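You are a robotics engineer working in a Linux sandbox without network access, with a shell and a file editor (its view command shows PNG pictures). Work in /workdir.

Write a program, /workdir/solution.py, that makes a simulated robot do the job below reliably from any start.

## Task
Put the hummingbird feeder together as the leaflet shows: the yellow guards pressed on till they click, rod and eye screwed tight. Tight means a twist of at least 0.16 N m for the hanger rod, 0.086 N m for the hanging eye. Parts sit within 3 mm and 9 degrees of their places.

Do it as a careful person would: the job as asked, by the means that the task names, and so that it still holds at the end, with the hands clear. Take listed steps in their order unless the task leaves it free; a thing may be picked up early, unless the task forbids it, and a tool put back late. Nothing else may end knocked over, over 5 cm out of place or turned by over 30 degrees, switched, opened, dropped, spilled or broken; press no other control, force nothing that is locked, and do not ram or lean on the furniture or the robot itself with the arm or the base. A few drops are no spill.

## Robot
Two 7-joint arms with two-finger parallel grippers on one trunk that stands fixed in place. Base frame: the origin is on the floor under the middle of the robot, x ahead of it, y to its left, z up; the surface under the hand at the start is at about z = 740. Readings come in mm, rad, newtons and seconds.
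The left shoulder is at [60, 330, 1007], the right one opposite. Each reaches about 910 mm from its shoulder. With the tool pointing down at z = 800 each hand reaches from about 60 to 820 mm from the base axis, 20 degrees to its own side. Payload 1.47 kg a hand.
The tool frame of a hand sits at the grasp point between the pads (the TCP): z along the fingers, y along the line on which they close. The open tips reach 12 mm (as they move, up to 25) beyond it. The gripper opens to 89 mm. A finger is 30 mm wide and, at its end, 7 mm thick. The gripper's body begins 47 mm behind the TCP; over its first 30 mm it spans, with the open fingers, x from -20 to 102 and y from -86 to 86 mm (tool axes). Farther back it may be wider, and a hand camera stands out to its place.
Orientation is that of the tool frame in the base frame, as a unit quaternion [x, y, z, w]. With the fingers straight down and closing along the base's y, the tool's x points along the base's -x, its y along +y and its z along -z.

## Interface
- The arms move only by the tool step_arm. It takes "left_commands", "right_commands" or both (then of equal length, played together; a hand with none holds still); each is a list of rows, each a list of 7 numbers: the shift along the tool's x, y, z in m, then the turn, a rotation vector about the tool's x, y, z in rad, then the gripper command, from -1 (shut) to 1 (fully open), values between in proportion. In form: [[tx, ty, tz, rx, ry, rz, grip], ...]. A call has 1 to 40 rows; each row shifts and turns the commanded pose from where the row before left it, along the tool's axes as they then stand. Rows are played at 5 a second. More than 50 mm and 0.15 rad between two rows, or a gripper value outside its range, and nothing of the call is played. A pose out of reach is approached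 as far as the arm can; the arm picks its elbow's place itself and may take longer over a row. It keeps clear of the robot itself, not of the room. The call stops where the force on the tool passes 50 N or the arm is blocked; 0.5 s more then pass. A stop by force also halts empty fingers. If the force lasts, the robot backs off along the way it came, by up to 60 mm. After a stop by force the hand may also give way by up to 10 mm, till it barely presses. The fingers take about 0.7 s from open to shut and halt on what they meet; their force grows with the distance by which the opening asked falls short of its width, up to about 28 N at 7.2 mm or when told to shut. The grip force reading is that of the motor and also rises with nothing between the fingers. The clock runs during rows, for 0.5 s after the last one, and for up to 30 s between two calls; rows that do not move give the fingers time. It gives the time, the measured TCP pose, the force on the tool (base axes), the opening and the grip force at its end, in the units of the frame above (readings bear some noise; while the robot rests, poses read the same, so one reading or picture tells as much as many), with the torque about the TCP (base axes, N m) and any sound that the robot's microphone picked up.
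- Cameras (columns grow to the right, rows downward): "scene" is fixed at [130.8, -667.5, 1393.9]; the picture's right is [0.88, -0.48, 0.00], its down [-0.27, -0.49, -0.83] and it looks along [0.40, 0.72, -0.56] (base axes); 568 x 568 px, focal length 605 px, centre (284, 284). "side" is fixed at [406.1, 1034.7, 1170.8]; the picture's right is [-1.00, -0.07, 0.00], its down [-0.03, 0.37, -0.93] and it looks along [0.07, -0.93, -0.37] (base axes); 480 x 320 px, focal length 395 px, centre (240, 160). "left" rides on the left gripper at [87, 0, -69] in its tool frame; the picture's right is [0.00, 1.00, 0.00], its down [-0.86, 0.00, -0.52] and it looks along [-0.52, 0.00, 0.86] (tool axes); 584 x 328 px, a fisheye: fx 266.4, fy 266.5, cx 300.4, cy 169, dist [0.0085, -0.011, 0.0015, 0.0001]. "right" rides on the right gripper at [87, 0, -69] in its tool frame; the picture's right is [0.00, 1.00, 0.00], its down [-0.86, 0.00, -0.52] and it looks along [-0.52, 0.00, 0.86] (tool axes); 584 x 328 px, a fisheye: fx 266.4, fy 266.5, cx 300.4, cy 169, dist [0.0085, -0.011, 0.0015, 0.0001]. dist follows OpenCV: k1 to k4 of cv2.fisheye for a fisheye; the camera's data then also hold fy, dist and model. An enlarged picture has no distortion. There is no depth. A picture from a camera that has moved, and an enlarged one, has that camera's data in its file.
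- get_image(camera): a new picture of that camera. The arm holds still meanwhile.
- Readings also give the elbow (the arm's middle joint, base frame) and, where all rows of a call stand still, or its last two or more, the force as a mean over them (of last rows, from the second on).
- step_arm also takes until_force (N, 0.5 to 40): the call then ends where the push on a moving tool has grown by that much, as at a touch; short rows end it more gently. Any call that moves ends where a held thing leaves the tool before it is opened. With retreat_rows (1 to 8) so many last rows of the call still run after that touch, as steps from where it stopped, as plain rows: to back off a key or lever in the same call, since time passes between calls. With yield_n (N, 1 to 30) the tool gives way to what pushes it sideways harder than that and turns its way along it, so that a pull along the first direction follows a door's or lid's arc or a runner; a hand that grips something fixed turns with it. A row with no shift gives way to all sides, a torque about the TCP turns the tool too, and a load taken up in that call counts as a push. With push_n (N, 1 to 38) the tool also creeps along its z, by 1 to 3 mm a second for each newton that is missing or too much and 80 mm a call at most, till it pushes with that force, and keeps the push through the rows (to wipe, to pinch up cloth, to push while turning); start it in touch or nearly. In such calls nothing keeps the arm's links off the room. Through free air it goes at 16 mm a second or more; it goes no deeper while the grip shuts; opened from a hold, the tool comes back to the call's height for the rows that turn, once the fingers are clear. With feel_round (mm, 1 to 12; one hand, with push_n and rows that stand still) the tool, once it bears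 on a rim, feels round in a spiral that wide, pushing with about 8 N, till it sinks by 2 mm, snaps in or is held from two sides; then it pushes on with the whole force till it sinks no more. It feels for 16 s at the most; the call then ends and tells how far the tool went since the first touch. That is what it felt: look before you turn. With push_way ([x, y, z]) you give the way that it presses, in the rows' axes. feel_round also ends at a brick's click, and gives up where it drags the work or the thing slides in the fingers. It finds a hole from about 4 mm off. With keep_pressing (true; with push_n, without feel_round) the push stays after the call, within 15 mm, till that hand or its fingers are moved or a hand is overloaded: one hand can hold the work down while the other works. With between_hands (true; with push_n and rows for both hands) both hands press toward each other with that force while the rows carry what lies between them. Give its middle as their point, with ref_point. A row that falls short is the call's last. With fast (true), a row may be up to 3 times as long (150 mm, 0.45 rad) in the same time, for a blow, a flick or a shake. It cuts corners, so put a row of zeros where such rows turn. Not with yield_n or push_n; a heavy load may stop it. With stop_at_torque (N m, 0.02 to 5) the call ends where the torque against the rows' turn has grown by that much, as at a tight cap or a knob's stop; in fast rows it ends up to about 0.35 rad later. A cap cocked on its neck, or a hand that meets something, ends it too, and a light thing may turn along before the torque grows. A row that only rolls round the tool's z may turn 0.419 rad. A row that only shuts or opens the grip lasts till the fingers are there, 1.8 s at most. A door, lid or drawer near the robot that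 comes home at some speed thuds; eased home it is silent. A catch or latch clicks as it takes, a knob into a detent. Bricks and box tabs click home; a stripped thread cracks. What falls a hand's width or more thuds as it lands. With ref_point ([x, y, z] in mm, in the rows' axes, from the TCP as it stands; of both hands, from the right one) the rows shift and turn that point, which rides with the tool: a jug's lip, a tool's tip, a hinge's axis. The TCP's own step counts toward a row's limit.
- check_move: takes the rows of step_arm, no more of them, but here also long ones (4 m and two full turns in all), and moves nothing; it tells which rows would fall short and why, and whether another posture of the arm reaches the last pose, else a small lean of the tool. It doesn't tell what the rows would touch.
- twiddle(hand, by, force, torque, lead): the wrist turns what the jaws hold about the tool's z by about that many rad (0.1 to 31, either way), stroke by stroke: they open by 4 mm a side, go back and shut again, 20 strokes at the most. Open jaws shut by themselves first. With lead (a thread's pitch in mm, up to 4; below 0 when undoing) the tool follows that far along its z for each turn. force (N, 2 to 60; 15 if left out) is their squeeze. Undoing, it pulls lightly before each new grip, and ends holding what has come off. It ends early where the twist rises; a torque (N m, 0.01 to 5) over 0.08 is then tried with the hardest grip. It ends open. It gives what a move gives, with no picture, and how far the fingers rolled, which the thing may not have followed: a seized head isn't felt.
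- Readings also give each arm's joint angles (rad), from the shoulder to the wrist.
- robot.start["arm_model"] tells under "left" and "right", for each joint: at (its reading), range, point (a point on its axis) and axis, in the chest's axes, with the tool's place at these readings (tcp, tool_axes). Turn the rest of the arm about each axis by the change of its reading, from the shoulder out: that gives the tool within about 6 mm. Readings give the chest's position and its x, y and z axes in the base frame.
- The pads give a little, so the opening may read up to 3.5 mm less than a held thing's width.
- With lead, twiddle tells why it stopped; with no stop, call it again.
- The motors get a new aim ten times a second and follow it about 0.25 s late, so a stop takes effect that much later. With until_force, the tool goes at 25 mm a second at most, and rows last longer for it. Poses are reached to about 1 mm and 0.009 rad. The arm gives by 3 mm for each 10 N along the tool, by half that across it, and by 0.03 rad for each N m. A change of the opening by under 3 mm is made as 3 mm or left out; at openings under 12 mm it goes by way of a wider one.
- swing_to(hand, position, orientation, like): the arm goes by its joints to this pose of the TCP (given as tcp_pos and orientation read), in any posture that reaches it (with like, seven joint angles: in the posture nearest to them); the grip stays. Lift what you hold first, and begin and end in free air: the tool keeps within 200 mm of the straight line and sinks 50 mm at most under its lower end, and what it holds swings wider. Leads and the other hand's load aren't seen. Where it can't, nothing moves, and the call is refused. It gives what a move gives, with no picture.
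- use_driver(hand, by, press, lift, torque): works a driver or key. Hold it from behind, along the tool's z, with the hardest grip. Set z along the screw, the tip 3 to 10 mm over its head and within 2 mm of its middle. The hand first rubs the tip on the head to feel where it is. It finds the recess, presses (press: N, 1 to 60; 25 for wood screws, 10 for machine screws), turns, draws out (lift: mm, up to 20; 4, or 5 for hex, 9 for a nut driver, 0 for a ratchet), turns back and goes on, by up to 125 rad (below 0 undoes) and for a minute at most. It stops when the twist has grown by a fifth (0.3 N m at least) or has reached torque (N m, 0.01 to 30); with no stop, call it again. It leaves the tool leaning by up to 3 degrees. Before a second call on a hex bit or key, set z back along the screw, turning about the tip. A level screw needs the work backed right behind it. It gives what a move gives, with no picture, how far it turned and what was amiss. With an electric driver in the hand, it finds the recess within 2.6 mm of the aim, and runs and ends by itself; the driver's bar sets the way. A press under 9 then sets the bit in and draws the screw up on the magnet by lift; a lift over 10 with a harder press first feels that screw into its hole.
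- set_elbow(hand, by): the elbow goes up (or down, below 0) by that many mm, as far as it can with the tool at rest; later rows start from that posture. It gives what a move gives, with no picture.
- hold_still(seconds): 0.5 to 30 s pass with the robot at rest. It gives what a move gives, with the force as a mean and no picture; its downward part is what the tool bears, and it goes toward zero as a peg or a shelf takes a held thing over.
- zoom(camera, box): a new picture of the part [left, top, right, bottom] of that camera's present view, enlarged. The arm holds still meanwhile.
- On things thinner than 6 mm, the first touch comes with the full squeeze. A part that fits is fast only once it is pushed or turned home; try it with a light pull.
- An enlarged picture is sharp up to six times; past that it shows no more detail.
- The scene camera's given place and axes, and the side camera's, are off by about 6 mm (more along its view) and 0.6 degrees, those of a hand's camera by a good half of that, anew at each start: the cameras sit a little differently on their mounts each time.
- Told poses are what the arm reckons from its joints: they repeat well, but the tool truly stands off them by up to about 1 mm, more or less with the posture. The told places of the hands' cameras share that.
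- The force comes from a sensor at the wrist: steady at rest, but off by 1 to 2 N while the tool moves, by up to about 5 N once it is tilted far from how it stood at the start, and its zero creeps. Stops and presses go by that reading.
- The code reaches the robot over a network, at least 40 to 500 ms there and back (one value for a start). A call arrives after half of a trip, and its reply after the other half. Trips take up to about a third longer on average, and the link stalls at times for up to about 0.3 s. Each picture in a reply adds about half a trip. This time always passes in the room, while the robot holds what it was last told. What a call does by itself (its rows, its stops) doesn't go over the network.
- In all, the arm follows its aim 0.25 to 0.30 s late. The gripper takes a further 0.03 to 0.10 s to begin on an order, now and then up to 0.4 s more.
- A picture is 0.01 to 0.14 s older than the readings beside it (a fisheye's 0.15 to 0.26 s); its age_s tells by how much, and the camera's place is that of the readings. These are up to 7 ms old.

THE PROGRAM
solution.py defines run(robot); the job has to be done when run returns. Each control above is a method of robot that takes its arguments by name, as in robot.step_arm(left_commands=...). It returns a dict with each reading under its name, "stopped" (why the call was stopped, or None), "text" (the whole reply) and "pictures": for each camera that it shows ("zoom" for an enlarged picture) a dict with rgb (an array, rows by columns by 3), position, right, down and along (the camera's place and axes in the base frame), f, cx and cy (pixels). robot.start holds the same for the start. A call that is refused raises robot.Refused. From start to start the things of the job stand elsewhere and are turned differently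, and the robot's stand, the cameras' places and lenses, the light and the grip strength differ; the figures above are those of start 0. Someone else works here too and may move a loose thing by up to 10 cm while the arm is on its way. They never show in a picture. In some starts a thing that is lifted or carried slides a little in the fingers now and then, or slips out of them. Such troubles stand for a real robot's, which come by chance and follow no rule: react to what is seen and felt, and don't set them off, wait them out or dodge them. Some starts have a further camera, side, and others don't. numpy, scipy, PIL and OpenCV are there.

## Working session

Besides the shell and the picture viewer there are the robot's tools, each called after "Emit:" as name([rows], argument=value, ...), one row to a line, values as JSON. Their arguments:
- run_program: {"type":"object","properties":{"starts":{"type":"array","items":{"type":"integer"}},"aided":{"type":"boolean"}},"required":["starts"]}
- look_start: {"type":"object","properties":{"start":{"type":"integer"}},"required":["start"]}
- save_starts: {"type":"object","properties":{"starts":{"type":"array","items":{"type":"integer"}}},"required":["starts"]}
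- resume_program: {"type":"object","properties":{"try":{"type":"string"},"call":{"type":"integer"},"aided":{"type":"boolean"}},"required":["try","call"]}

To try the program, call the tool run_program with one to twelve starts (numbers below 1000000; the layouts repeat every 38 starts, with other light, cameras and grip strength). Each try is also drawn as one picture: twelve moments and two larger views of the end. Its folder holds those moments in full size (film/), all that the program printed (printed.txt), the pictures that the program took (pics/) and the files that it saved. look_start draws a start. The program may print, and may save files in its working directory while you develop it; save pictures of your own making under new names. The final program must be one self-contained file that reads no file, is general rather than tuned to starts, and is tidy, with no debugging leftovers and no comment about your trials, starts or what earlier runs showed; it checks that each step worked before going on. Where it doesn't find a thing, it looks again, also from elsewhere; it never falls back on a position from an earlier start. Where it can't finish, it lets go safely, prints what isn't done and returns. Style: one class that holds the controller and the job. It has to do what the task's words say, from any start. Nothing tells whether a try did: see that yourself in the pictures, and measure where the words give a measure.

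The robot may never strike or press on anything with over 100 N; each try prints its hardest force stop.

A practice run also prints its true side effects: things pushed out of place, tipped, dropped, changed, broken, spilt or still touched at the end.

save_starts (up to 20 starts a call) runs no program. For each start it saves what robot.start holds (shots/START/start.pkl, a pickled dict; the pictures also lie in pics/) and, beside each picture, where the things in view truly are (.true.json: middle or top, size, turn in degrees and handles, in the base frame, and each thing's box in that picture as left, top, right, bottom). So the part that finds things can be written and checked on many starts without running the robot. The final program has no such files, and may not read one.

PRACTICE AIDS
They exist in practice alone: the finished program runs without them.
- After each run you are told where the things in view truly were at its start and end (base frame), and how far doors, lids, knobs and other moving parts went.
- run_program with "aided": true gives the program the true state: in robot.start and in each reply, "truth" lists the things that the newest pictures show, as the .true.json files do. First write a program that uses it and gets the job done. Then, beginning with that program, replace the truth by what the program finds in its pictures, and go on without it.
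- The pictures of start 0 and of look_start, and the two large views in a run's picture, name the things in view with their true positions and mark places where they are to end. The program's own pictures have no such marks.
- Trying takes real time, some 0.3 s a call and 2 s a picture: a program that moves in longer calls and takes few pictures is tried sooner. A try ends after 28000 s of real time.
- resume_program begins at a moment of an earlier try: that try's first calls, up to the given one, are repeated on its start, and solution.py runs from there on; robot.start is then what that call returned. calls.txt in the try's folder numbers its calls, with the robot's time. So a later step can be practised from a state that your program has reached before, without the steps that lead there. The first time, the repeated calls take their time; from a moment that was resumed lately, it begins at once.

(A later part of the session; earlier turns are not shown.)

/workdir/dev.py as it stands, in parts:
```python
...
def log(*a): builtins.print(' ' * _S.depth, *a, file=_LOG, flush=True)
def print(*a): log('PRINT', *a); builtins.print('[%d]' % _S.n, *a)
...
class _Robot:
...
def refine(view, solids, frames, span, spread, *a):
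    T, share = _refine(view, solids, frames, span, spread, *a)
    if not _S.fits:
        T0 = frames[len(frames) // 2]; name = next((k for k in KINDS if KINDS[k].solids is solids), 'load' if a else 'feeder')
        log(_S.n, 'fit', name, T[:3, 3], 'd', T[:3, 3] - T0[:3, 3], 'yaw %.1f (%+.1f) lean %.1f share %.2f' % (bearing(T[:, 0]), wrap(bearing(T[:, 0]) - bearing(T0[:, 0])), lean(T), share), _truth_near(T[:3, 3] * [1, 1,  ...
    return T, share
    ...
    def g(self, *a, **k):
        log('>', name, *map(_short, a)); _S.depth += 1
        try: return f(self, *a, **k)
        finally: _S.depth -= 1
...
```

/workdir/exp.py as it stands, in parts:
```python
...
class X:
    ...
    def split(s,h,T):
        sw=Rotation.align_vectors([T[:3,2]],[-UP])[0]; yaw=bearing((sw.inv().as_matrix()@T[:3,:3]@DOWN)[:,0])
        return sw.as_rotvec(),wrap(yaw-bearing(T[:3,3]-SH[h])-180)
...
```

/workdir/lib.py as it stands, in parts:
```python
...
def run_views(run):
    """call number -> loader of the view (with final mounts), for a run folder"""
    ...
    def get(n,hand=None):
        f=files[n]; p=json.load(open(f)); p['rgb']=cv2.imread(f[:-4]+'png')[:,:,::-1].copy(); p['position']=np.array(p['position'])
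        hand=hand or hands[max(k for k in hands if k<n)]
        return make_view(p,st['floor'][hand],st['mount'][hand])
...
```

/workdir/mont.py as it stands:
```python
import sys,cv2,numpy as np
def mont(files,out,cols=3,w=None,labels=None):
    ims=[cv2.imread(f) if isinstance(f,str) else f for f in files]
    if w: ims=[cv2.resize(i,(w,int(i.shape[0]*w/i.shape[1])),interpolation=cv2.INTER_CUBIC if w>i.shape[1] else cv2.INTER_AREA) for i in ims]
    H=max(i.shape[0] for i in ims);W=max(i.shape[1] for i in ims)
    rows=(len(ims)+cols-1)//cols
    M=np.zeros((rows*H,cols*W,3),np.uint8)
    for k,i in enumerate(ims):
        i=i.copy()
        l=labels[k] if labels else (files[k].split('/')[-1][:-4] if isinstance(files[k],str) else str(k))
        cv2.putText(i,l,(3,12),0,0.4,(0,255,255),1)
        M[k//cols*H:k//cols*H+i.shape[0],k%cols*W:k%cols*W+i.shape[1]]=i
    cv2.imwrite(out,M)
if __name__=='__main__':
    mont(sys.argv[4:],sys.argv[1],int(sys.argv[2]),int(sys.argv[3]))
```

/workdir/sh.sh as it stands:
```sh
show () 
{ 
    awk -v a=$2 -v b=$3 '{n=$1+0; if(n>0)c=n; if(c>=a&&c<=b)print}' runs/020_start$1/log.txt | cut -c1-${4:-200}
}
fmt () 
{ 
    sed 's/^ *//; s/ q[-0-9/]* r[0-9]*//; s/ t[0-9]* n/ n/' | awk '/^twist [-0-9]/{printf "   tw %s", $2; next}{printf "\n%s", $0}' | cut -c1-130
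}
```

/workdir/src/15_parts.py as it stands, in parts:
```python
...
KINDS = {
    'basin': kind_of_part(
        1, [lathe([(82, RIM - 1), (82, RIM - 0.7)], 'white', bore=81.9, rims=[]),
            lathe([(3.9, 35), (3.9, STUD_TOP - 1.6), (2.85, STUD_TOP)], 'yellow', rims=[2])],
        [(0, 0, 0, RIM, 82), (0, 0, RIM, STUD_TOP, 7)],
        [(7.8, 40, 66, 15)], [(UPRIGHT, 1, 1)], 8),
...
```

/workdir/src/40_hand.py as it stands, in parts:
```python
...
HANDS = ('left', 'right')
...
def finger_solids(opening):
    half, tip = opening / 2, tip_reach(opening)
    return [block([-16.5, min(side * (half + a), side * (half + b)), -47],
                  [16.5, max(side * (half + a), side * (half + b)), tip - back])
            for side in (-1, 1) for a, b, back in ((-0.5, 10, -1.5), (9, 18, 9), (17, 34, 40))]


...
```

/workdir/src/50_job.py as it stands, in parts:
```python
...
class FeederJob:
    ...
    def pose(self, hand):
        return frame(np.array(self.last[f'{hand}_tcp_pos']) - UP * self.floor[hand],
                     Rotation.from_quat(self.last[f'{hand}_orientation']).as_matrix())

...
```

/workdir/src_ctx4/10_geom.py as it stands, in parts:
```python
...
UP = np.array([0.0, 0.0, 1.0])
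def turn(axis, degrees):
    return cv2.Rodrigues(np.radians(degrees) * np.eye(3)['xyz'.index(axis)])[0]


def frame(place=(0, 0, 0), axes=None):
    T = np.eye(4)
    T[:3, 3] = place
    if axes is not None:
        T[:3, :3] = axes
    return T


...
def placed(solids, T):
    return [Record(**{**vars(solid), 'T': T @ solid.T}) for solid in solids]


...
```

```bash
cd /workdir && cat > /tmp/t.py <<'E'
from lib import *
import sys
np.set_printoptions(precision=2,suppress=True,linewidth=200)
for s in (0,1,5,6,9,12,23,25,32,34,36):
    d=f'runs/020_start{s}'
    st=pickle.load(open(sorted(glob.glob(d+'/state*.pkl'))[-1],'rb'))[1]
    calls=[int(l.split()[0]) for l in open(d+'/calls.txt') if l.split()[-1] in('zoom','get_image')]
    files=sorted((f for f in glob.glob(d+'/pics/*.json') if not os.path.basename(f).startswith('000') and '.true' not in f),key=lambda f:int(os.path.basename(f).split('_')[0]))
    files=dict(zip(calls[::-1],files[::-1]))
    P={}
    for l in open(d+'/log.txt'):
        m=re.match(r' *(\d+) ([LR]) t\d+ n(\d+) .*?\[([-0-9. ]+)\] e .*? y(\S+)',l)
        if m: P[int(m[1])]=('left' if m[2]=='L' else 'right',np.array(m[4].split(),float),float(m[5]),int(m[3]))
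    rows=[]
    for n,f in sorted(files.items()):
        if n-1 not in P or n<130: continue
        h,p,y,k=P[n-1]; j=json.load(open(f))
        axes=np.array([j['right'],j['down'],j['along']]).T
        told=frame(np.array(j['position'])-UP*st['floor'][h],Rotation.from_matrix(axes).as_matrix())
        R=told[:3,:3]@st['lens'][h][:3,:3].T
        rows.append((n,h,p,R,told[:3,3]-p))
    for h in HANDS:
        rs=[r for r in rows if r[1]==h]
        if len(rs)<8: continue
        A=np.vstack([np.hstack([r[3],np.eye(3)]) for r in rs]); b=np.concatenate([r[4] for r in rs])
        x=np.linalg.lstsq(A,b,rcond=None)[0]; e=(A@x-b).reshape(-1,3)
        print(s,h,len(rs),'tool',x[:3],'world',x[3:],'res',e.std(0),'max',np.abs(e).max(0),'lens',st['lens'][h][:3,3])
E
PYTHONPATH=$PYTHONPATH:/workdir python3 /tmp/t.py; python3 - <<'E'
import pickle
s=pickle.load(open('/workdir/shots/32/start.pkl','rb'))
print(s['right_tcp_pos'],s['right_orientation'],s['pictures']['right']['position'],s['chest position'],s['chest axes'], s['arm_model']['right']['tcp'])
E
```

```text
0 left 49 tool [ 86.71  -0.03 -69.47] world [ 0.81 -0.44 -0.67] res [0.16 0.16 0.16] max [0.37 0.4  0.37] lens [ 86.1  -0.4 -68.9]
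0 right 45 tool [ 86.8   -0.04 -69.25] world [ 0.08 -1.25 -0.79] res [0.13 0.17 0.16] max [0.28 0.44 0.39] lens [ 86.93  -1.47 -68.33]
1 left 56 tool [ 86.7    0.07 -69.36] world [ 0.96 -0.06 -0.57] res [0.16 0.18 0.17] max [0.37 0.44 0.38] lens [ 85.56  -0.1  -68.87]
1 right 58 tool [ 86.57  -0.12 -69.39] world [ 0.6  -1.07 -0.85] res [0.14 0.18 0.17] max [0.34 0.41 0.49] lens [ 86.2   -1.17 -68.6 ]
5 left 31 tool [ 86.53   0.03 -69.63] world [ 0.09  0.58 -0.5 ] res [0.17 0.19 0.2 ] max [0.5  0.5  0.38] lens [ 86.5   0.7 -68.9]
5 right 77 tool [ 86.57   0.07 -69.49] world [ 0.83  0.15 -0.67] res [0.16 0.15 0.18] max [0.38 0.44 0.48] lens [ 85.6    0.13 -68.7 ]
6 left 61 tool [ 86.61  -0.01 -69.15] world [ 0.2   0.61 -0.18] res [0.14 0.16 0.15] max [0.45 0.4  0.35] lens [ 86.56   0.46 -69.07]
6 right 51 tool [ 86.7   -0.08 -69.33] world [ 0.85  0.17 -0.62] res [0.16 0.17 0.13] max [0.34 0.41 0.24] lens [ 86.06   0.16 -68.77]
9 left 26 tool [ 86.74  -0.04 -69.39] world [-0.47 -0.45 -0.46] res [0.11 0.15 0.12] max [0.24 0.37 0.25] lens [ 86.9  -0.6 -68.7]
9 right 91 tool [ 86.67  -0.03 -69.33] world [-0.82  0.23 -0.64] res [0.16 0.16 0.16] max [0.43 0.38 0.34] lens [ 87.4   0.4 -69.1]
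12 left 36 tool [ 86.73  -0.08 -69.22] world [-0.61  0.04 -0.32] res [0.16 0.15 0.17] max [0.29 0.35 0.39] lens [ 87.16  -0.07 -68.97]
12 right 79 tool [ 88.02  -0.07 -68.45] world [-0.44  0.66 -0.46] res [0.14 0.16 0.16] max [0.38 0.57 0.43] lens [ 88.46   0.6  -67.98]
23 left 55 tool [ 86.79   0.11 -69.26] world [-0.26  0.61 -0.5 ] res [0.16 0.18 0.15] max [0.52 0.41 0.32] lens [ 87.    0.6 -68.9]
23 right 62 tool [ 85.92   0.05 -67.93] world [ 0.63  0.78 -0.67] res [0.14 0.18 0.18] max [0.4  0.45 0.44] lens [ 85.07   0.6  -67.17]
25 left 34 tool [ 86.48   0.02 -69.36] world [-0.46 -0.45 -0.15] res [0.17 0.14 0.21] max [0.32 0.27 0.49] lens [ 87.3  -0.2 -69. ]
25 right 80 tool [ 86.49  -0.15 -69.47] world [-0.9   0.14 -0.43] res [0.14 0.17 0.2 ] max [0.44 0.54 0.54] lens [ 87.46   0.09 -68.98]
32 left 46 tool [ 86.72  -0.12 -69.38] world [ 0.36  0.81 -0.69] res [0.13 0.19 0.16] max [0.28 0.41 0.5 ] lens [ 86.8    0.86 -68.9 ]
32 right 83 tool [ 86.72  -0.04 -69.19] world [ 1.2   0.25 -0.73] res [0.14 0.14 0.16] max [0.41 0.37 0.36] lens [ 85.3   0.  -68.4]
34 left 36 tool [ 86.64   0.03 -69.29] world [ 0.75  0.47 -0.49] res [0.14 0.12 0.13] max [0.4  0.29 0.28] lens [ 86.     0.46 -68.8 ]
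34 right 97 tool [ 86.65   0.01 -69.41] world [ 1.11 -0.57 -0.88] res [0.16 0.15 0.17] max [0.41 0.4  0.52] lens [ 85.7  -0.5 -68.4]
36 left 63 tool [ 86.57   0.07 -69.65] world [ 0.06 -0.79 -0.59] res [0.14 0.15 0.15] max [0.4  0.34 0.38] lens [ 86.6  -0.8 -68.9]
36 right 60 tool [ 86.71   0.07 -69.35] world [-0.82 -0.77 -0.66] res [0.14 0.16 0.17] max [0.34 0.4  0.6 ] lens [ 87.4  -0.7 -68.5]
[459.3, -656.8, 1080.0] [0.0, 1.0, 0.0, 0.0] [ 374.  -656.8 1148.4] [0.0, 0.1, 1007.1] [[1.0, 0.0, 0.0], [0.0, 1.0, 0.0], [0.0, 0.0, 1.0]] [459.4, -657.0, 73.0]
```

```bash
cd /workdir && cat > loadset.py <<'E'
"""Collects (kind, lifted view, predicted pinch frame, tool pose, truth text) from run 020, in consistent camera frames."""
from lib import *
out=[]
for s in (0,1,5,6,9,12,20,23,25,32,34,36):
    run=f'020_start{s}'; g=run_views(run); st=pickle.load(open(sorted(glob.glob(f'runs/{run}/state*.pkl'))[-1],'rb'))[1]
    lens={h:frame([86.65,0,-69.35],st['lens'][h][:3,:3]) for h in HANDS}
    if s==12: lens['right'][:3,3]=[88.02,0,-68.45]
    if s==23: lens['right'][:3,3]=[85.92,0,-67.93]
    for l in open(f'runs/{run}/log.txt'):
        m=re.search(r'> pick plan\((\w+) (\w+)',l)
        if m: hand,kind=m[1],m[2]; on=False; k=0
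        if '> put_on' in l: on=True
        m=re.search(r' w (\S+) ',l)
        if m and re.match(r' *\d+ [LR] t',l): w=float(m[1])
        m=re.search(r'(\d+) fit load \[(.*?)\] d \[(.*?)\] yaw (\S+) \((\S+)\) lean (\S+) share (\S+)(.*)',l)
        if m:
            v=g(int(m[1]),hand); pose=v.told@np.linalg.inv(lens[hand]); v.screens=placed(finger_solids(w),pose)
            if not on:
                P=frame(np.array(m[2].split(),float),turn('z',float(m[4]))); rel=np.linalg.inv(pose)@P; pz=P[2,3]; v0=v; P0=P; s0=float(m[7]); n0=int(m[1]); pose0=pose
            else:
                name={'flower':'flower','guard':'guard','perch':'perch','rod':'rod','moat':'moat','cover':'cover'}.get(kind,'zzz')
                tr=[x.strip() for x in m[8].split('|') if x.strip().startswith(name)]
                out.append(Record(s=s,n=int(m[1]),k=k,kind=kind,view=v,P=pose@rel,pose=pose,pz=pz,truth=tr[:1],old=(m[3],m[6],m[7]),s0=s0,n0=n0,v0=v0,P0=P0,pose0=pose0)); k+=1
pickle.dump([vars(o) for o in out],open('loadset.pkl','wb')); print(len(out))
E
python3 loadset.py; cat > /tmp/t.py <<'E'
from lib import *
from multiprocessing import Pool
np.set_printoptions(precision=1,suppress=True,linewidth=200)
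D=[Record(**d) for d in pickle.load(open('loadset.pkl','rb'))]
def f(i):
    o=D[i]; solids=placed(KINDS[o.kind].solids,frame([0,0,-o.pz])); axes=o.pose[:3,:3]
    T,sh=refine(o.view,solids,[o.P],9,(2,1,0.02,0.003,0.003,0.03),axes)
    d=axes.T@(T[:3,3]-o.P[:3,3])
    return o.s,o.n,o.k,o.kind,d,sh,o.s0,o.P[2,3]-o.pz,o.truth
R=Pool(8).map(f,range(len(D)))
for kind in KINDS:
    X=np.array([r[4] for r in R if r[3]==kind and r[2]==0 and r[0] in (0,5,6,9,20,23,32)])
    if len(X): print(kind,len(X),'median',np.median(X,0).round(2),'mad',(1.48*np.median(np.abs(X-np.median(X,0)),0)).round(2).tolist())
for r in R:
    if np.hypot(*r[4][:2])>0.7 or r[5]<0.75*r[6]: print(*r[:5],'share %.2f was %.2f z0 %.1f'%r[5:8],r[8])
E
PYTHONPATH=$PYTHONPATH:/workdir python3 /tmp/t.py
```

```text
232
cover 7 median [0. 0. 0.] mad [0.06, 0.07, 0.0]
flower 27 median [-0.  0. -0.] mad [0.04, 0.03, 0.0]
guard 24 median [-0.1 -0.  -0. ] mad [0.04, 0.03, 0.0]
perch 24 median [-0. -0. -0.] mad [0.09, 0.09, 0.0]
rod 7 median [ 0.   0.1 -0. ] mad [0.01, 0.06, 0.0]
moat 7 median [-0. -0.  0.] mad [0.02, 0.01, 0.0]
eye 6 median [-0.1 -0.  -0. ] mad [0.08, 0.12, 0.0]
1 229 0 flower [-0.2  0.1 -0. ] share 0.55 was 0.86 z0 80.6 ['flower [501.0, 128.0] y144.0 t0 z[81. 91.]']
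6 424 0 perch [-0.8 -0.   0. ] share 0.89 was 0.99 z0 67.3 ['perch [472.0, 77.0] y135.0 t1 z[67. 83.]']
25 600 0 rod [ 6.  -0.8  0. ] share 0.44 was 0.90 z0 82.0 ['rod [551.0, -11.0] y156.0 t1 z[ 62. 191.]']
34 476 0 perch [-0.4  0.3  0. ] share 0.56 was 0.80 z0 76.0 ['perch [539.0, -24.0] y43.0 t0 z[76. 91.]']
```

```bash
cd /workdir; for s in 1 12 25 34 36; do echo "== $s"; grep -B4 "slipped out" runs/020_start$s/log.txt | sed 's/ q[-0-9/]* r[0-9]*//; s/ e \[[^]]*\]//' | cut -c1-230; done
```

```text
== 1
  242 R t358 n3 {'until_force': 5.0} [ 625.3 -115.6   25.3] y42 F [0.  0.1 0.1] Mz -0.01 w 46.5 
  243 R t359 n1  [ 625.1 -115.6   25.4] y42 F [-0.   0.1 -0. ] Mz 0.0 w 34.7 
  244 fit load [ 626.44 -115.96    4.75] d [ 0.93 -0.73  0.  ] yaw 42.0 (+0.0) lean 0.0 share 0.90 flower [626.0, -114.0] y12.0 t0 z[ 0. 10.]
  245 R t360 n3  [ 625.2 -115.2   45.3] y42 F [ 0.2  0.1 -0.3] Mz -0.01 w 0.0 stopped in row 3 (right hand): the held thing left the tool
 PRINT Setback: the flower slipped out of the fingers.
--
  516 fit load [465.88 433.2    8.5 ] d [-0.08 -0.58 -0.  ] yaw -158.4 (-0.2) lean 0.0 share 0.84 perch [453.0, 428.0] y-159.0 t0 z[ 0. 15.]
  517 L t768 n3  [461.6 431.9  46.5] y22 F [ 0.6 -0.7  0.4] Mz -0.01 w 15.2 
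 > put_on left .
  518 L t770 n24  [482.5 374.1  69.5] y-134 F [ 0.5 -0.3  0.5] Mz -0.01 w 0.0 stopped in row 7 (left hand): the held thing left the tool
 PRINT Setback: the perch slipped out of the fingers.
== 12
   721 R t1149 n1  [ 630.4 -358.6   28. ] y-29 F [0.2 0.3 0.2] Mz -0.04 w 21.8 
   722 R t1151 n3  [ 630.3 -359.2   48. ] y-29 F [ 0.1 -0.1  0. ] Mz -0.01 w 21.8 
  > set_down plan(right eye cost 15.6 yaw -29 pitch 54 h1 -> [ 445. -130.   30.] yaw 27 pitch -18)
   723 R t1155 n16  [ 445.6 -128.8   45.7] y27 F [ 0.4 -0.3  2. ] Mz 0.01 w 3.9 
 PRINT Setback: the eye slipped out of the fingers.
--
  743 R t1196 n6 {'until_force': 5.0} [ 428.8 -137.2   46.1] y29 F [0.  0.3 0. ] Mz 0.0 w 19.9 
  744 R t1197 n1  [ 428.8 -137.2   46.1] y29 F [0.  0.2 0. ] Mz 0.0 w 3.9 
  745 fit load [ 428.48 -136.17   31.86] d [-0.6   0.88  0.  ] yaw 29.2 (+0.1) lean 0.0 share 1.00 
  746 R t1199 n3  [ 429.1 -136.9   67.4] y29 F [0.1 0.  2.4] Mz -0.01 w 0.0 
 PRINT Setback: the eye slipped out of the fingers.
== 25
  308 R t471 n4 {'until_force': 5.0} [ 425.8 -274.9   27.9] y75 F [-0.2  0.7  0.3] Mz -0.01 w 28.8 
  309 R t472 n1  [ 426.  -275.    28.1] y75 F [-0.4  0.8  0.3] Mz -0.01 w 16.8 
  310 fit load [ 425.45 -274.86    7.11] d [-0.57  0.05  0.  ] yaw -0.0 (-0.0) lean 0.0 share 0.96 guard [426.0, -275.0] y-44.0 t0 z[ 0. 15.]
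  311 R t474 n3  [ 425.8 -274.5   48.3] y75 F [-0.7  1.1  0.4] Mz -0.02 w 0.0 stopped in row 3 (right hand): the held thing left the tool
 PRINT Setback: the guard slipped out of the fingers.
== 34
== 36
  287 fit load [ 595.94 -200.93    5.  ] d [-0.27 -0.41 -0.  ] yaw 28.0 (-0.1) lean 0.0 share 0.87 flower [597.0, -200.0] y-2.0 t0 z[ 0. 10.]
  288 R t402 n3  [ 597.1 -200.    46.4] y28 F [0.  0.2 0.1] Mz -0.01 w 34.8 
 > put_on right .
  289 R t404 n14  [539.2 -65.  106.9] y-16 F [ 0.4 -0.4  0.4] Mz -0.02 w 0.0 heard: thud stopped in row 7 (right hand): the held thing left the tool
 PRINT Setback: the flower slipped out of the fingers.
```

```bash
cd /workdir && . ./sh.sh; f(){ echo "== $1"; show $1 $2 $3 250 | sed 's/ q\([-0-9/]*\) r[0-9]*/ q\1/' | cut -c1-${4:-210}; }; f 5 48 54; f 34 50 56; f 5 484 492; f 23 730 737
```

```text
== 5
  48 R t69 n11  [489.3 -74.8  64.2] e [ 0.9 -0.  -2.2] y31 q-1/33/13 F [0.1 0.2 0.2] Mz 0.01 w 0.0 
  49 R t71 n3  [489.4 -75.2  35. ] e [ 1.  -0.4 -1.4] y31 q-1/32/16 F [0.1 0.1 0.3] Mz 0.0 w 0.0 
  50 R t73 n20 {'until_force': 3.0} [489.3 -75.2  24.6] e [ 0.9 -0.4 18.2] y31 q-0/31/17 F [-0.1  0.   0.3] Mz -0.01 w 0.0 stopped in row 9 (right hand): the force on the tool changed by as much as was asked
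  51 R t75 n4  [489.3 -75.6  94.3] e [ 0.9 -0.8 -0.1] y31 q-4/36/11 F [ 0.  -0.1  0.1] Mz 0.01 w 0.0 
    mount [(array([ 0.19,  0.93, -1.43]), array([ 0.49,  0.32, -0.14]))] {'left': np.float64(746.1413601349979), 'right': np.float64(746.2413601349979)}
 ==== step 5 g ('right',) call 51 cpu 13 real 145
 > calibrate right
  52 R t76 n1  [489.5 -74.7  94.4] e [1.1 0.1 0. ] y31 q-4/36/11 F [-0.  -0.1  0.2] Mz 0.0 w 88.8 
  53 R t81 n20  [ 502.6 -210.9   65.5] e [ 0.  -0.9  0.8] y-105 q3/12/123 F [ 0.1 -0.1  0.3] Mz 0.0 w 88.8 
  54 fit flower [ 505.21 -210.26   -0.  ] d [ 2.61 -0.24 -0.  ] yaw 9.2 (-12.0) lean 0.0 share 0.00 
 PRINT Setback: the flower is not where it was.
 > recover
  > let_go
== 34
  50 R t78 n12  [ 639.7 -355.9   66.7] e [-0.2 -0.4  0.3] y-3 q25/-33/-15 F [0.1 0.2 0.2] Mz 0.01 w 0.0 
  51 R t79 n3  [ 640.1 -355.8   36.6] e [ 0.2 -0.3  0.2] y-3 q24/-31/-16 F [ 0.1  0.1 -0.3] Mz 0.0 w 0.0 
  52 R t82 n20 {'until_force': 3.0} [ 640.4 -356.1   24.6] e [ 0.5 -0.6 18.2] y-3 q23/-30/-17 F [-0.3  0.   0. ] Mz 0.0 w 0.0 stopped in row 11 (right hand): the force on the tool changed by as much as was aske
  53 R t84 n4  [ 639.8 -356.1   94.5] e [-0.1 -0.6  0.1] y-3 q25/-33/-14 F [ 0.3  0.  -0.1] Mz 0.01 w 0.0 
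    mount [(array([-3.04,  0.31, -7.19]), array([-0.2 , -0.31,  0.06]))] {'left': np.float64(746.4413601349978), 'right': np.float64(746.2413601349979)}
 ==== step 5 g ('right',) call 53 cpu 18 real 166
 > calibrate right
  54 R t85 n1  [ 639.9 -356.1   94.3] e [-0.  -0.6 -0.1] y-3 q25/-33/-14 F [ 0.3  0.  -0.1] Mz 0.01 w 88.7 
  55 R t90 n22  [ 491.8 -310.4   71.6] e [ 0.3 -0.5 -0.4] y-117 q60/-57/107 F [ 0.2  0.2 -0.2] Mz 0.0 w 88.7 
  56 fit moat [ 518.68 -295.76   -0.  ] d [27.21 14.18  0.  ] yaw 0.0 (-0.0) lean 0.0 share 0.05 
 PRINT Setback: the moat is not where it was.
 > recover
  > let_go
== 5
  484 R t689 n3  [514.9  47.7 203.9] e [-1.1  0.4 -1.3] y150 q19/27/-103 F [ 0.  -0.8  0.2] Mz 0.0 w 6.0 
  485 R t690 n4  [515.9  47.3 204.6] e [-0.1 -0.  -0.6] y150 q19/27/-104 F [-0.  -0.7  0.3] Mz -0.02 w 6.0 
  486 fit load [516.61  47.67 205.16] d [ 0.46  0.68 10.11] yaw 165.4 (+0.0) lean 2.1 share 0.48 rod [515.0, 49.0] y165.0 t0 z[ 82. 211.] | basin [503.0, 54.0] y-112.0 t0 z[ 0. 68.] | cover [503.0, 54.0] y-45.0
  487 fit feeder [504.44  52.27   0.  ] d [ 1.14 -2.21 -0.  ] yaw 45.0 (-0.0) lean 0.0 share 0.89 basin [503.0, 54.0] y-112.0 t0 z[ 0. 68.] | cover [503.0, 54.0] y-45.0 t0 z[36. 60.] | rod [515.0, 49.0] y165.0 
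  488 R t692 n2  [504.   51.2 205.1] e [ 0.3 -0.7 -0.1] y150 q19/27/-102 F [-0.1 -0.3  0.5] Mz -0.01 w 6.0 
  489 R t694 n4  [504.   52.7 191.1] e [0.3 0.8 4.9] y150 q20/27/-101 F [-1.3 -2.3  8.7] Mz 0.0 w 6.0 
  490 R t695 n3  [504.1  52.8 191.1] e [0.4 0.9 4.9] y150 q20/27/-101 F [-1.1 -2.2  8.9] Mz -0.01 w 6.0 
  491 R t696 n4  [504.7  52.1 191. ] e [1.  0.2 4.8] y150 q19/27/-100 F [-1.3 -2.3 14.8] Mz 0.0 w 6.0 
  492 R t697 n3  [504.7  52.1 191. ] e [1.  0.2 4.8] y150 q19/27/-100 F [-1.1 -2.2 14.8] Mz 0.0 w 6.0 
 PRINT Setback: the right hand fell short of its goal.
 > recover
  > let_go
== 23
  730 R t1279 n12 {'stop_at_torque': 0.06} [539.9  66.4 166.6] e [0.5 1.5 3.9] y-86 q175/-98/67 F [-1.1  1.   0.3] Mz 0.02 w 17.6 stopped in row 10 (right hand): the torque grew by the amount asked
  731 R t1280 n2  [539.9  66.5 166.5] e [0.  0.1 3.4] y2 q175/-98/67 F [-1.8  0.3  4.7] Mz 0.03 w 17.6 
  732 R t1281 n5 {'stop_at_torque': 0.06} [540.1  66.3 166.5] e [ 0.2 -0.1  3.5] y-18 q175/-99/74 F [-1.   0.3  0.7] Mz -0.01 w 17.6 stopped in row 4 (right hand): the torque grew by the amount asked
  733 R t1283 n1  [540.1  66.3 166.5] e [0. 0. 0.] y-4 q175/-99/74 F [-0.5  0.6  0.4] Mz 0.01 w 38.5 
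 > tighten_rod right rod@[540.  65.  56.]
  734 R t1284 n4  [540.5  65.2 201.2] e [  0.4  -1.1 -35.3] y-4 q175/-90/74 F [-0.4  0.4  0.4] Mz 0.01 w 38.5 right hand out of reach, approached as far as the arm can: row 2 (row 2: joint 1 at its end (1 is at
  735 R t1286 n3  [540.2  65.4 201. ] e [  0.1  -0.9 -35.5] y-4 q175/-90/74 F [-0.6  0.6  0.5] Mz 0.01 w 38.5 
  736 R t1287 n5  [540.7  64.9 206. ] e [  0.6  -1.4 -30.5] y-4 q176/-89/74 F [-0.9  0.4  0. ] Mz 0.02 w 38.5 right hand out of reach, approached as far as the arm can: row 1 (row 1: joint 1 at its end (1 is at
  737 R t1288 n3  [540.6  65.1 206. ] e [  0.5  -1.2 -30.5] y-4 q176/-89/74 F [-0.8  0.5  0. ] Mz 0.02 w 38.5 
 PRINT Setback: the right hand fell short of its goal.
 > recover
  > let_go
```

```bash
cd /workdir && . ./sh.sh; f(){ echo "== $1"; show $1 $2 $3 250 | sed 's/ q\([-0-9/]*\) r[0-9]*//' | cut -c1-${4:-210}; }; f 9 504 520 190; f 23 231 246 190; f 32 322 334 190; f 36 188 193; f 12 173 177
```

```text
== 9
  504 fit perch [601.41  50.27  39.7 ] d [0.01 0.41 0.  ] yaw 45.5 (+0.2) lean 0.0 share 0.81 perch [611.0, 60.0] y45.0 t0 z[40. 55.]
 ==== step 21 screw_on ('rod',) call 504 cpu 69 real 1685
 > shift rod@[ 425. -353.   12.]
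  > pick plan(right rod cost 11.3 yaw 45 pitch -30 h0 -> [ 525. -211.  132.] yaw 14 pitch 60)
   505 L t825 n12  [378.9 439.8 250.8] e [-1.1 -0.2  0.8] y0 F [ 0.3 -0.9 -0.4] Mz 0.01 w 26.3 stops so far: 1, the hardest at 62 N
   506 R t826 n1  [ 380.3 -440.   250. ] e [ 0.8 -0.1  0.6] y0 F [-0.2 -0.2 -0.3] Mz 0.02 w 20.4 stops so far: 1, the hardest at 62 N
   507 R t830 n12  [ 519.4 -260.8  102. ] e [ 0.8 -0.5  0.4] y45 F [-0.4 -0.1 -0.2] Mz 0.05 w 20.4 stops so far: 1, the hardest at 62 N
   > scan right
   509 fit rod [ 425.58 -352.62   11.73] d [ 0.99  0.22 -0.05] yaw 133.5 (-1.1) lean 90.4 share 0.52 
   510 R t833 n5  [ 523.  -262.    59.1] e [ 1.7 -0.2  0.3] y43 F [-0.7 -0.1 -0.1] Mz 0.06 w 20.4 stops so far: 1, the hardest at 62 N
   511 R t835 n6 {'until_force': 5.0} [ 522.5 -262.4   31.5] e [ 1.2 -0.6  0.6] y43 F [-0.6 -0.4  0.1] Mz 0.03 w 20.4 stops so far: 1, the hardest at 62 N
   512 R t836 n1  [ 522.2 -262.5   31.7] e [ 0.9 -0.7  0.8] y43 F [-0.7 -0.2  0.3] Mz 0.06 w 0.0 stops so far: 1, the hardest at 62 N
 PRINT Setback: the fingers did not close on the rod.
 > recover
  > let_go
   513 L t838 n1  [378.8 439.8 250.7] e [-1.2 -0.2  0.7] y0 F [ 0.3 -0.5 -0.3] Mz 0.01 w 38.4 stops so far: 1, the hardest at 62 N
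   514 R t839 n4  [ 522.8 -262.5   71.2] e [ 1.5 -0.7  0.3] y43 F [-0.7 -0.4 -0.2] Mz 0.04 w 0.0 stops so far: 1, the hardest at 62 N
  > look_at_feeder right 110
   515 R t843 n16  [438.1 -65.5 231.7] e [ 1.  -0.4  0.9] y0 F [-0.   0.4 -0.2] Mz 0.01 w 0.0 stops so far: 1, the hardest at 62 N
   516 fit feeder [545.88  -4.53  -0.  ] d [-0.58  0.98 -0.  ] yaw 45.2 (-0.1) lean 0.0 share 0.64 basin [547.0, -5.0] y94.0 t0 z[ 0. 68.] | cover [547.0, -5.0] y-135.0 t0 z[36. 60.]
  > survey
   517 R t854 n1  [438.1 -65.6 231.5] e [ 1.  -0.5  0.7] y0 F [ 0.2  0.2 -0.4] Mz 0.0 w 88.8 stops so far: 1, the hardest at 62 N
   518 R t857 n8  [ 521.8 -230.4  231.5] e [ 1.1 -0.8  0.7] y0 F [ 0.4 -0.  -0.4] Mz -0.01 w 88.8 stops so far: 1, the hardest at 62 N
   519 R t858 n3  [ 521.8 -230.3  231.5] e [ 1.1 -0.7  0.7] y0 F [ 0.1  0.2 -0.4] Mz 0.0 w 88.8 stops so far: 1, the hardest at 62 N
   520 R t860 n4  [ 520.7 -230.   230.8] e [ 0.  -0.4  0. ] y0 F [ 0.4  0.1 -0.4] Mz 0.02 w 88.8 stops so far: 1, the hardest at 62 N
   > scan right
== 23
   231 R t407 n7  [ 508.2 -168.5  135.7] e [-0.3 -0.2  0.3] y20 F [-0.3  0.1  0.5] Mz 0.02 w 45.7 
   232 identify ['flower'] True -> flower [ 511.74 -162.59    0.  ] yaw 23 lean 0 q 0.83 flower [512.0, -164.0] y113.0 t0 z[ 0. 10.] | rod [488.0, -178.0] y56.0 t92 z[-9. 29.]
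 > pick plan(right flower cost 3.6 yaw 23 pitch 0 h0 -> [497.  10.  66.] yaw 45 pitch 0)
  233 R t409 n4  [ 511.3 -162.5   95.9] e [-0.4  0.1 -0.2] y23 F [-0.1  0.6 -0.1] Mz 0.01 w 45.7 
  > scan right
   235 identify ['moat', 'rod'] True -> rod [ 540.05 -214.61   11.82] yaw -127 lean 90 q 0.56 
  236 fit flower [ 511.84 -162.5     0.  ] d [0.1  0.09 0.  ] yaw 23.1 (-0.2) lean 0.0 share 0.87 flower [512.0, -164.0] y113.0 t0 z[ 0. 10.] | rod [488.0, -178.0] y56.0 t92 z[-9. 29.]
  237 R t414 n5  [ 511.3 -162.8   39.4] e [-0.5 -0.3  0.7] y23 F [-0.2  0.9  2. ] Mz 0.01 w 45.7 
  238 R t416 n3 {'until_force': 5.0} [ 511.7 -162.5   39.3] e [-0.1  0.  13.2] y23 F [-0.6  0.4  1.9] Mz 0.01 w 45.7 stopped in row 3 (right hand): the force on the tool changed by as much a
 PRINT Setback: the fingers met something on the way to the flower.
 > recover
  > let_go
   239 L t417 n1  [381.  440.4 250.1] e [1.  0.4 0.1] y0 F [0.1 0.  0.2] Mz 0.01 w 52.6 
   240 R t419 n1  [ 511.7 -162.5   39.4] e [-0.1  0.   0.1] y23 F [-0.2  0.4  0.6] Mz 0.02 w 57.6 
   241 R t420 n4  [ 511.9 -162.4   79.1] e [ 0.1  0.1 -0.2] y23 F [-0.3  0.2  0.3] Mz 0.01 w 57.6 
  > look_at_feeder left 110
   242 R t423 n9  [ 379.5 -440.4  249.8] e [-0.5 -0.4 -0.2] y0 F [-0.1  0.5  0. ] Mz 0.02 w 57.6 
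   243 L t426 n11  [423.7 103.3 231.4] e [1.9 0.1 0.2] y0 F [ 0.4  0.5 -0.3] Mz -0.06 w 52.6 
   244 L t428 n3  [423.8 103.5 231.4] e [2.  0.3 0.2] y0 F [ 0.2  0.9 -0.2] Mz -0.05 w 52.6 
   245 L t429 n4  [421.3 103.6 231.3] e [-0.5  0.4  0.1] y0 F [ 0.2  0.9 -0. ] Mz -0.06 w 52.6 
   246 fit feeder [530.33  42.75   0.  ] d [-0.53  0.13 -0.  ] yaw 44.8 (+0.1) lean 0.0 share 0.68 basin [531.0, 43.0] y-107.0 t0 z[ 0. 68.] | cover [531.0, 42.0] y-45.0 t0 z[36. 60.]
  > survey
== 32
  323 L t465 n1  [521.5 230.9 231. ] e [ 0.4  0.  -0.3] y0 F [ 0.1  0.4 -0.5] Mz -0.04 w 28.7 
  324 L t467 n7  [627.9 231.7  98.1] e [ 0.9 -0.9  0.4] y0 F [ 0.1 -0.1 -0.5] Mz 0.0 w 28.7 
  > scan left
  326 fit guard [626.9  232.7    0.11] d [-0.09  0.06  0.  ] yaw 0.0 (-0.0) lean 0.0 share 0.98 guard [627.0, 233.0] y-61.0 t0 z[ 0. 14.]
  327 L t469 n5  [627.5 231.3  45.7] e [ 0.6 -1.4  0.6] y0 F [-0.1 -0.1 -0.5] Mz 0.0 w 28.7 
  328 L t471 n4 {'until_force': 5.0} [627.3 231.5  27.8] e [ 0.4 -1.2  0.1] y0 F [-0.2 -0.1 -0.4] Mz -0.01 w 28.7 
  329 L t472 n1  [627.4 231.2  28.8] e [ 0.5 -1.5  1.1] y0 F [-0.  -0.  -0.5] Mz 0.0 w 0.0 
 PRINT Setback: the fingers did not close on the guard.
 > recover
  > let_go
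   330 L t474 n5  [627.9 231.4  69.1] e [ 1.  -1.3  1.4] y0 F [ 0.   0.1 -0.9] Mz 0.0 w 0.0 
  > look_at_feeder right 110
   331 L t476 n10  [380.8 440.1 249.8] e [ 0.8  0.1 -0.2] y0 F [-0.2  0.3 -0.3] Mz -0.01 w 0.0 
   332 R t479 n11  [415.8 -90.2 232.5] e [0.5 0.7 0. ] y0 F [-0.2  0.6  0.3] Mz -0.01 w 88.7 
   333 fit feeder [522.8  -31.02  -0.  ] d [-0.37 -0.16 -0.  ] yaw 45.3 (-0.1) lean 0.0 share 0.70 cover [522.0, -31.0] y-45.0 t0 z[36. 60.] | basin [521.0, -32.0] y126.0 t0 z[ 0. 68.]
  > survey
   334 R t484 n7  [ 522.6 -230.7  232.2] e [ 0.5 -0.7 -0.3] y0 F [-0.2  0.   0.3] Mz -0.05 w 88.7 
   > scan right
== 36
  188 R t277 n4  [ 660.4 -341.1   96.2] e [-0.8  0.1  0.1] y21 F [0.3 0.3 0. ] Mz -0.02 w 45.6 
  > scan right
  190 fit flower [ 661.06 -341.32    0.  ] d [-0.11 -0.1   0.  ] yaw 20.8 (+0.0) lean 0.0 share 0.89 flower [663.0, -340.0] y170.0 t0 z[ 0. 10.]
  191 R t279 n5  [ 661.  -341.1   38.3] e [-0.1  0.2 -0.4] y21 F [0.  0.1 0.2] Mz -0.01 w 45.6 
  192 R t280 n3 {'until_force': 5.0} [ 661.3 -341.2   25.4] e [ 0.2  0.1 -0.7] y21 F [0.  0.2 0.1] Mz 0.0 w 45.6 
  193 R t281 n1  [ 661.4 -341.2   25.7] e [ 0.3  0.1 -0.4] y21 F [-0.1  0.1  0.1] Mz -0.01 w 0.0 
 PRINT Setback: the fingers did not close on the flower.
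 > recover
  > let_go
== 12
  174 fit flower [ 540.45 -390.53    0.  ] d [-0.19  0.64  0.  ] yaw 52.9 (+0.9) lean 0.0 share 0.84 flower [541.0, -392.0] y-97.0 t0 z[ 0. 10.]
  175 R t282 n5  [ 540.6 -391.    39.1] e [ 0.2 -0.5  0.4] y-7 F [-0.1  0.1  0. ] Mz 0.0 w 46.4 
  176 R t283 n3 {'until_force': 5.0} [ 541.  -391.    26.7] e [ 0.6 -0.5  0.6] y-7 F [ 0.  -0.2  0. ] Mz 0.0 w 46.4 
  177 R t285 n1  [ 541.1 -390.5   26.6] e [0.7 0.  0.5] y-7 F [-0.1 -0.2  0.1] Mz 0.0 w 0.0 
 PRINT Setback: the fingers did not close on the flower.
 > recover
  > let_go
```

```bash
cd /workdir && for s in 0 23 1 32; do echo "== $s"; grep "stop_at_torque" runs/020_start$s/log.txt | sed -E "s/\{'stop_at_torque': 0.06\} //; s/ r[0-9]+ F/ F/; s/\(right hand\).*//; s/\(left hand\).*//; s/ e \[[^]]*\]//; s/ t[0-9]+ / /; s/  +/ /g" | cut -c1-120 | head -22; done
```

```text
== 0
 564 R n29 [552.5 -7.7 185. ] y-92 q20/16/130 F [1.5 0.5 3.2] Mz 0.05 w 6.0 
 575 R n12 [557.3 -10.9 165.9] y-92 q-10/58/-102 F [ 0.3 -0.9 0.5] Mz 0.03 w 17.6 stopped in row 2 
 577 R n5 [557.3 -11.1 166.1] y136 q-8/54/-84 F [-2.4 -2.9 6.4] Mz 0.07 w 17.6 
 588 R n12 [553.2 -8.9 166.4] y-92 q-6/52/-70 F [ 0.2 -0.6 0.2] Mz 0.05 w 17.6 stopped in row 4 
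 590 R n5 [553.4 -8.6 166.3] y101 q-4/48/-52 F [-2.1 -2.3 6.7] Mz 0.05 w 17.6 
 600 R n12 [557. -11.6 167.3] y-92 q-2/44/-36 F [ 0. -1.6 -0.2] Mz 0.01 w 17.6 stopped in row 5 
 602 R n5 [556.4 -9.3 167.4] y64 q1/41/-18 F [-2.8 -1.4 5.8] Mz 0.05 w 17.6 
 611 R n12 [558.3 -3.4 168.3] y-92 q23/13/129 F [0.7 2.4 6.4] Mz 0.03 w 17.6 
 622 R n12 [561.1 -2.8 164.9] y-92 q24/11/128 F [ 0. -2.5 3.6] Mz 0.05 w 17.6 
 633 R n12 [562.9 -4.8 166.8] y-92 q-1/46/-65 F [ 0.1 -1.7 0. ] Mz 0.03 w 17.6 stopped in row 4 
 635 R n5 [562.5 -3.8 167.1] y94 q1/42/-46 F [-2.2 -2.4 6.1] Mz 0.07 w 17.6 
 646 R n12 [562.4 -2.8 166.1] y-92 q3/40/-45 F [ 0. -1. -0.1] Mz 0.01 w 17.6 stopped in row 4 
 648 R n5 [562.1 -1.2 166.5] y72 q5/36/-27 F [-2.8 -1.7 5.5] Mz 0.04 w 17.6 
 657 R n12 [562.1 0.4 167.4] y-92 q11/29/6 F [-0.6 -1. -0.1] Mz 0.0 w 17.6 stopped in row 8 
 659 R n5 [562. 2.8 167.4] y17 q14/25/24 F [-0.9 1.6 2.7] Mz 0.04 w 17.6 
 670 R n12 [562.9 6.4 165.7] y-92 q27/9/108 F [0.1 0.4 0.5] Mz 0.01 w 17.6 stopped in row 12 
 672 R n5 [566.1 7.2 165.2] y-92 q30/5/127 F [2.5 0.8 2.4] Mz 0.05 w 17.6 
 683 R n12 [567.9 4.7 166.5] y-92 q4/40/-68 F [-0.1 -0.7 -0.2] Mz 0.03 w 17.6 stopped in row 3 
 685 R n5 [567.5 5.2 166.4] y96 q6/36/-50 F [-2.3 -2.1 5.6] Mz 0.04 w 17.6 
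 694 R n12 [567.1 7. 165.5] y-92 q33/1/125 F [0.9 0.3 3. ] Mz 0.05 w 17.6 
 789 L n12 [572.2 6.2 167.4] y-158 q7/33/-19 F [0.2 0.3 0.6] Mz 0.0 w 17.6 stopped in row 9 
 791 L n5 [573.2 4.7 167.5] y-83 q5/36/-38 F [1.5 0.6 3.6] Mz 0.03 w 17.6 
== 23
 641 R n30 [532.1 40.6 185.9] y-87 q175/-118/147 F [-3.2 -0.8 5.2] Mz 0.04 w 6.1 
 652 R n12 [531.4 43. 165.7] y-87 q174/-118/148 F [-3.2 -0.2 5.5] Mz 0.05 w 17.6 
 662 R n12 [532.3 46.7 166.5] y-87 q175/-117/148 F [-0.8 3.3 5. ] Mz 0.03 w 17.6 
 673 R n12 [534. 49.5 166.6] y-87 q176/-117/149 F [-0.5 3.1 5. ] Mz 0.04 w 17.6 
 684 R n12 [533.7 52.7 166.2] y-86 q175/-115/149 F [-1.2 0.4 6. ] Mz 0.04 w 17.6 
 695 R n12 [536.6 55.9 166.9] y-86 q176/-114/150 F [-0.2 3.9 6.7] Mz 0.02 w 17.6 
 706 R n12 [537.7 60.8 166. ] y-86 q175/-110/152 F [-3.2 3.2 6.2] Mz 0.0 w 17.6 
 719 R n12 [538.1 63.7 166.2] y-86 q175/-108/152 F [-0.2 3.4 5. ] Mz 0.02 w 17.6 
 730 R n12 [539.9 66.4 166.6] y-86 q175/-98/67 F [-1.1 1. 0.3] Mz 0.02 w 17.6 stopped in row 10 
 732 R n5 [540.1 66.3 166.5] y-18 q175/-99/74 F [-1. 0.3 0.7] Mz -0.01 w 17.6 stopped in row 4 
 765 L n12 [542.1 65.6 166.4] y-154 q28/1/134 F [-0.1 1. -0.1] Mz 0.03 w 17.6 stopped in row 2 
 767 L n5 [542.2 65.4 166.4] y85 q28/1/134 F [-0.2 0.8 -0.1] Mz -0.02 w 17.6 stopped in row 2 
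 863 L n30 [541.2 66.3 225.1] y-153 q11/21/-121 F [-1.7 -0.2 4.9] Mz 0.05 w 4.0 
 873 L n16 [542.2 66.4 226.3] y-154 q9/23/-120 F [-1.5 1.4 5.3] Mz 0.04 w 4.0 
 883 L n16 [542.2 66.6 226.7] y-154 q11/21/-121 F [-0.3 2. 4.3] Mz 0.03 w 4.0 
 896 L n16 [541.8 66.3 226.6] y-154 q9/22/-120 F [-0.4 1.1 5. ] Mz 0.02 w 4.0 
 907 L n16 [542.5 66.4 225.7] y-154 q12/19/-120 F [-0.4 0.9 3.7] Mz 0.03 w 4.0 
 918 L n16 [542.1 67. 225.7] y-154 q10/21/-120 F [-0.6 0.5 5.1] Mz 0.03 w 4.0 
 931 L n16 [541.4 67.5 225.4] y-154 q9/23/-121 F [-0.7 -0.1 3.9] Mz 0.03 w 4.0 
 942 L n15 [542.2 66.8 226.3] y-154 q17/14/-68 F [-0.1 0.6 0.6] Mz 0.04 w 4.0 stopped in row 12 
 944 L n5 [543.1 68.7 226.2] y-119 q16/14/-70 F [0.2 1.7 0.5] Mz 0.02 w 4.0 stopped in row 2 
== 1
 585 R n29 [481.7 106.4 187.2] y-79 q64/-24/118 F [2.6 0.6 3.3] Mz -0.01 w 6.0 
 597 R n12 [485.2 105.3 165.3] y-79 q66/-27/116 F [-0.3 1.3 5. ] Mz 0.02 w 17.7 
 608 R n12 [486.3 106. 165.6] y-79 q65/-25/116 F [0.4 2.4 3.3] Mz 0.01 w 17.7 
 619 R n12 [486.7 106.3 165.8] y-79 q65/-26/116 F [-0.4 3. 4.8] Mz 0.01 w 17.7 
 628 R n12 [487.8 107.1 166.2] y-80 q66/-27/116 F [-1. 3.3 6.3] Mz -0.02 w 17.7 
 641 R n12 [491.1 109.1 166.4] y-80 q66/-28/115 F [0.5 3.2 5.4] Mz 0.0 w 17.7 
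 652 R n12 [494.3 113. 166.6] y-80 q67/-29/115 F [0.3 2.9 4.8] Mz -0.01 w 17.7 
 663 R n12 [498.4 115.9 166.7] y-80 q66/-29/114 F [0.5 2.6 4.6] Mz -0.01 w 17.7 
 674 R n12 [498. 115.2 165.5] y-80 q52/-10/10 F [ 0.7 -0.5 0.6] Mz -0.01 w 17.7 stopped in row 8 
 676 R n5 [497.9 115.9 165.4] y13 q52/-10/10 F [-0.3 0. 0.1] Mz -0.07 w 17.7 stopped in row 2 
 714 L n12 [501.1 115. 165.9] y-151 q-1/28/119 F [ 0. -0.8 -0.3] Mz -0.06 w 17.7 stopped in row 2 
 716 L n5 [501.6 115. 165.8] y69 q-1/28/118 F [ 0.3 -0.7 -0.3] Mz -0.04 w 17.7 stopped in row 2 
 810 L n30 [508.5 119.7 224.4] y-150 q19/6/-125 F [-2.5 0.4 5.1] Mz 0.01 w 3.9 
 822 L n15 [507.8 121.3 225.8] y-150 q17/8/-124 F [-1.3 1.7 5. ] Mz 0.02 w 3.9 
 833 L n15 [510.1 122.8 226.7] y-150 q14/11/-124 F [-3.2 -0.3 7.6] Mz -0.01 w 3.9 
 844 L n16 [511.3 122.9 226.2] y-150 q12/13/-124 F [-2.3 1.5 5.1] Mz -0.01 w 3.9 
 853 L n16 [512. 123.4 227. ] y-150 q11/14/-124 F [-2.2 1.2 4.9] Mz 0.0 w 3.9 
 866 L n16 [513.9 124.4 225.5] y-149 q10/16/-124 F [-2.6 0.3 5.2] Mz 0.01 w 3.9 
 875 L n16 [514.8 123.8 226.6] y-149 q8/17/-123 F [-2.8 0.8 5.2] Mz 0.01 w 3.9 
 884 L n16 [515. 124. 226.9] y-149 q10/15/-74 F [-1.4 -0.1 1. ] Mz 0.02 w 3.9 stopped in row 14 
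 886 L n5 [515.1 123.9 226.9] y-119 q10/15/-76 F [-0.8 -0.2 0.5] Mz -0.03 w 3.9 stopped in row 3 
== 32
 607 R n29 [523.9 -33.3 188. ] y-92 q22/12/127 F [-2.1 1.7 4.9] Mz -0.01 w 6.1 
 618 R n12 [529.3 -30.8 168.6] y-92 q1/37/-56 F [-1.1 -1.7 2.1] Mz -0.02 w 17.7 stopped in row 5 
 620 R n5 [528.8 -28.6 169. ] y79 q4/34/-37 F [-3.6 -1.8 7.9] Mz 0.01 w 17.7 
 631 R n12 [528.6 -24.6 169. ] y-92 q25/9/128 F [-0.3 1.9 6.6] Mz 0.01 w 17.7 
 642 R n12 [529.1 -25. 168.6] y-92 q18/17/48 F [ 0.2 -0.8 1.6] Mz -0.01 w 17.7 stopped in row 10 
 644 R n5 [530.2 -25.2 168.2] y-30 q20/14/67 F [ 0.8 -2.2 5.3] Mz 0.0 w 17.7 
 655 R n12 [531.7 -29.1 166.7] y-93 q-0/38/-89 F [-1.2 -0.9 0.4] Mz 0.01 w 17.7 stopped in row 4 
 657 R n5 [532.4 -28.6 166.5] y112 q3/35/-70 F [-1.2 -0.6 5.3] Mz 0.01 w 17.7 
 667 R n12 [538.6 -27.3 168.7] y-93 q30/2/125 F [-1.1 2.8 8.4] Mz -0.03 w 17.7 
 676 R n12 [540.7 -25.5 165.8] y-93 q18/17/7 F [-2. -0.7 1.6] Mz -0.03 w 17.7 stopped in row 8 
 678 R n5 [540.6 -22.5 165.3] y10 q21/14/27 F [-3.2 1. 5.2] Mz 0.01 w 17.7 
 689 R n12 [544. -19. 168.6] y-93 q23/11/32 F [-1.8 -0.6 0.8] Mz -0.03 w 17.7 stopped in row 9 
 691 R n5 [544.4 -16.5 168. ] y-16 q26/8/51 F [-2.1 1.2 4.1] Mz 0.02 w 17.7 
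 702 R n12 [544.9 -11.6 166.8] y-92 q37/-4/123 F [-0.1 2.6 5.4] Mz -0.01 w 17.7 
 713 R n12 [549.9 -5.5 167.8] y-92 q38/-6/123 F [1.7 1.8 6.1] Mz 0.0 w 17.7 
 722 R n12 [553.8 -3.1 165.7] y-92 q18/19/-37 F [-1. 0.6 0.6] Mz -0.01 w 17.7 stopped in row 6 
 724 R n5 [554.4 -2.5 165.3] y56 q21/16/-17 F [-2.5 -1.3 5.5] Mz 0.0 w 17.7 
 733 R n12 [557.6 -1. 165.4] y-92 q35/-2/88 F [ 0.2 -0.5 0.5] Mz -0.03 w 17.7 stopped in row 12 
 735 R n5 [556.3 -0.3 165.6] y-75 q35/-2/89 F [-1.8 -0.1 0.5] Mz -0.04 w 17.7 stopped in row 2 
 896 R n30 [559.3 3. 226.4] y-92 q33/3/129 F [-2.6 -0.4 7. ] Mz -0.01 w 4.1 
 909 R n15 [558.5 0.2 226.2] y-91 q30/5/126 F [-2.1 -0.4 4.6] Mz 0.0 w 4.1 
 920 R n16 [560.1 2.2 225.1] y-91 q29/6/127 F [-1.6 0.8 3.2] Mz 0.0 w 4.1 
```

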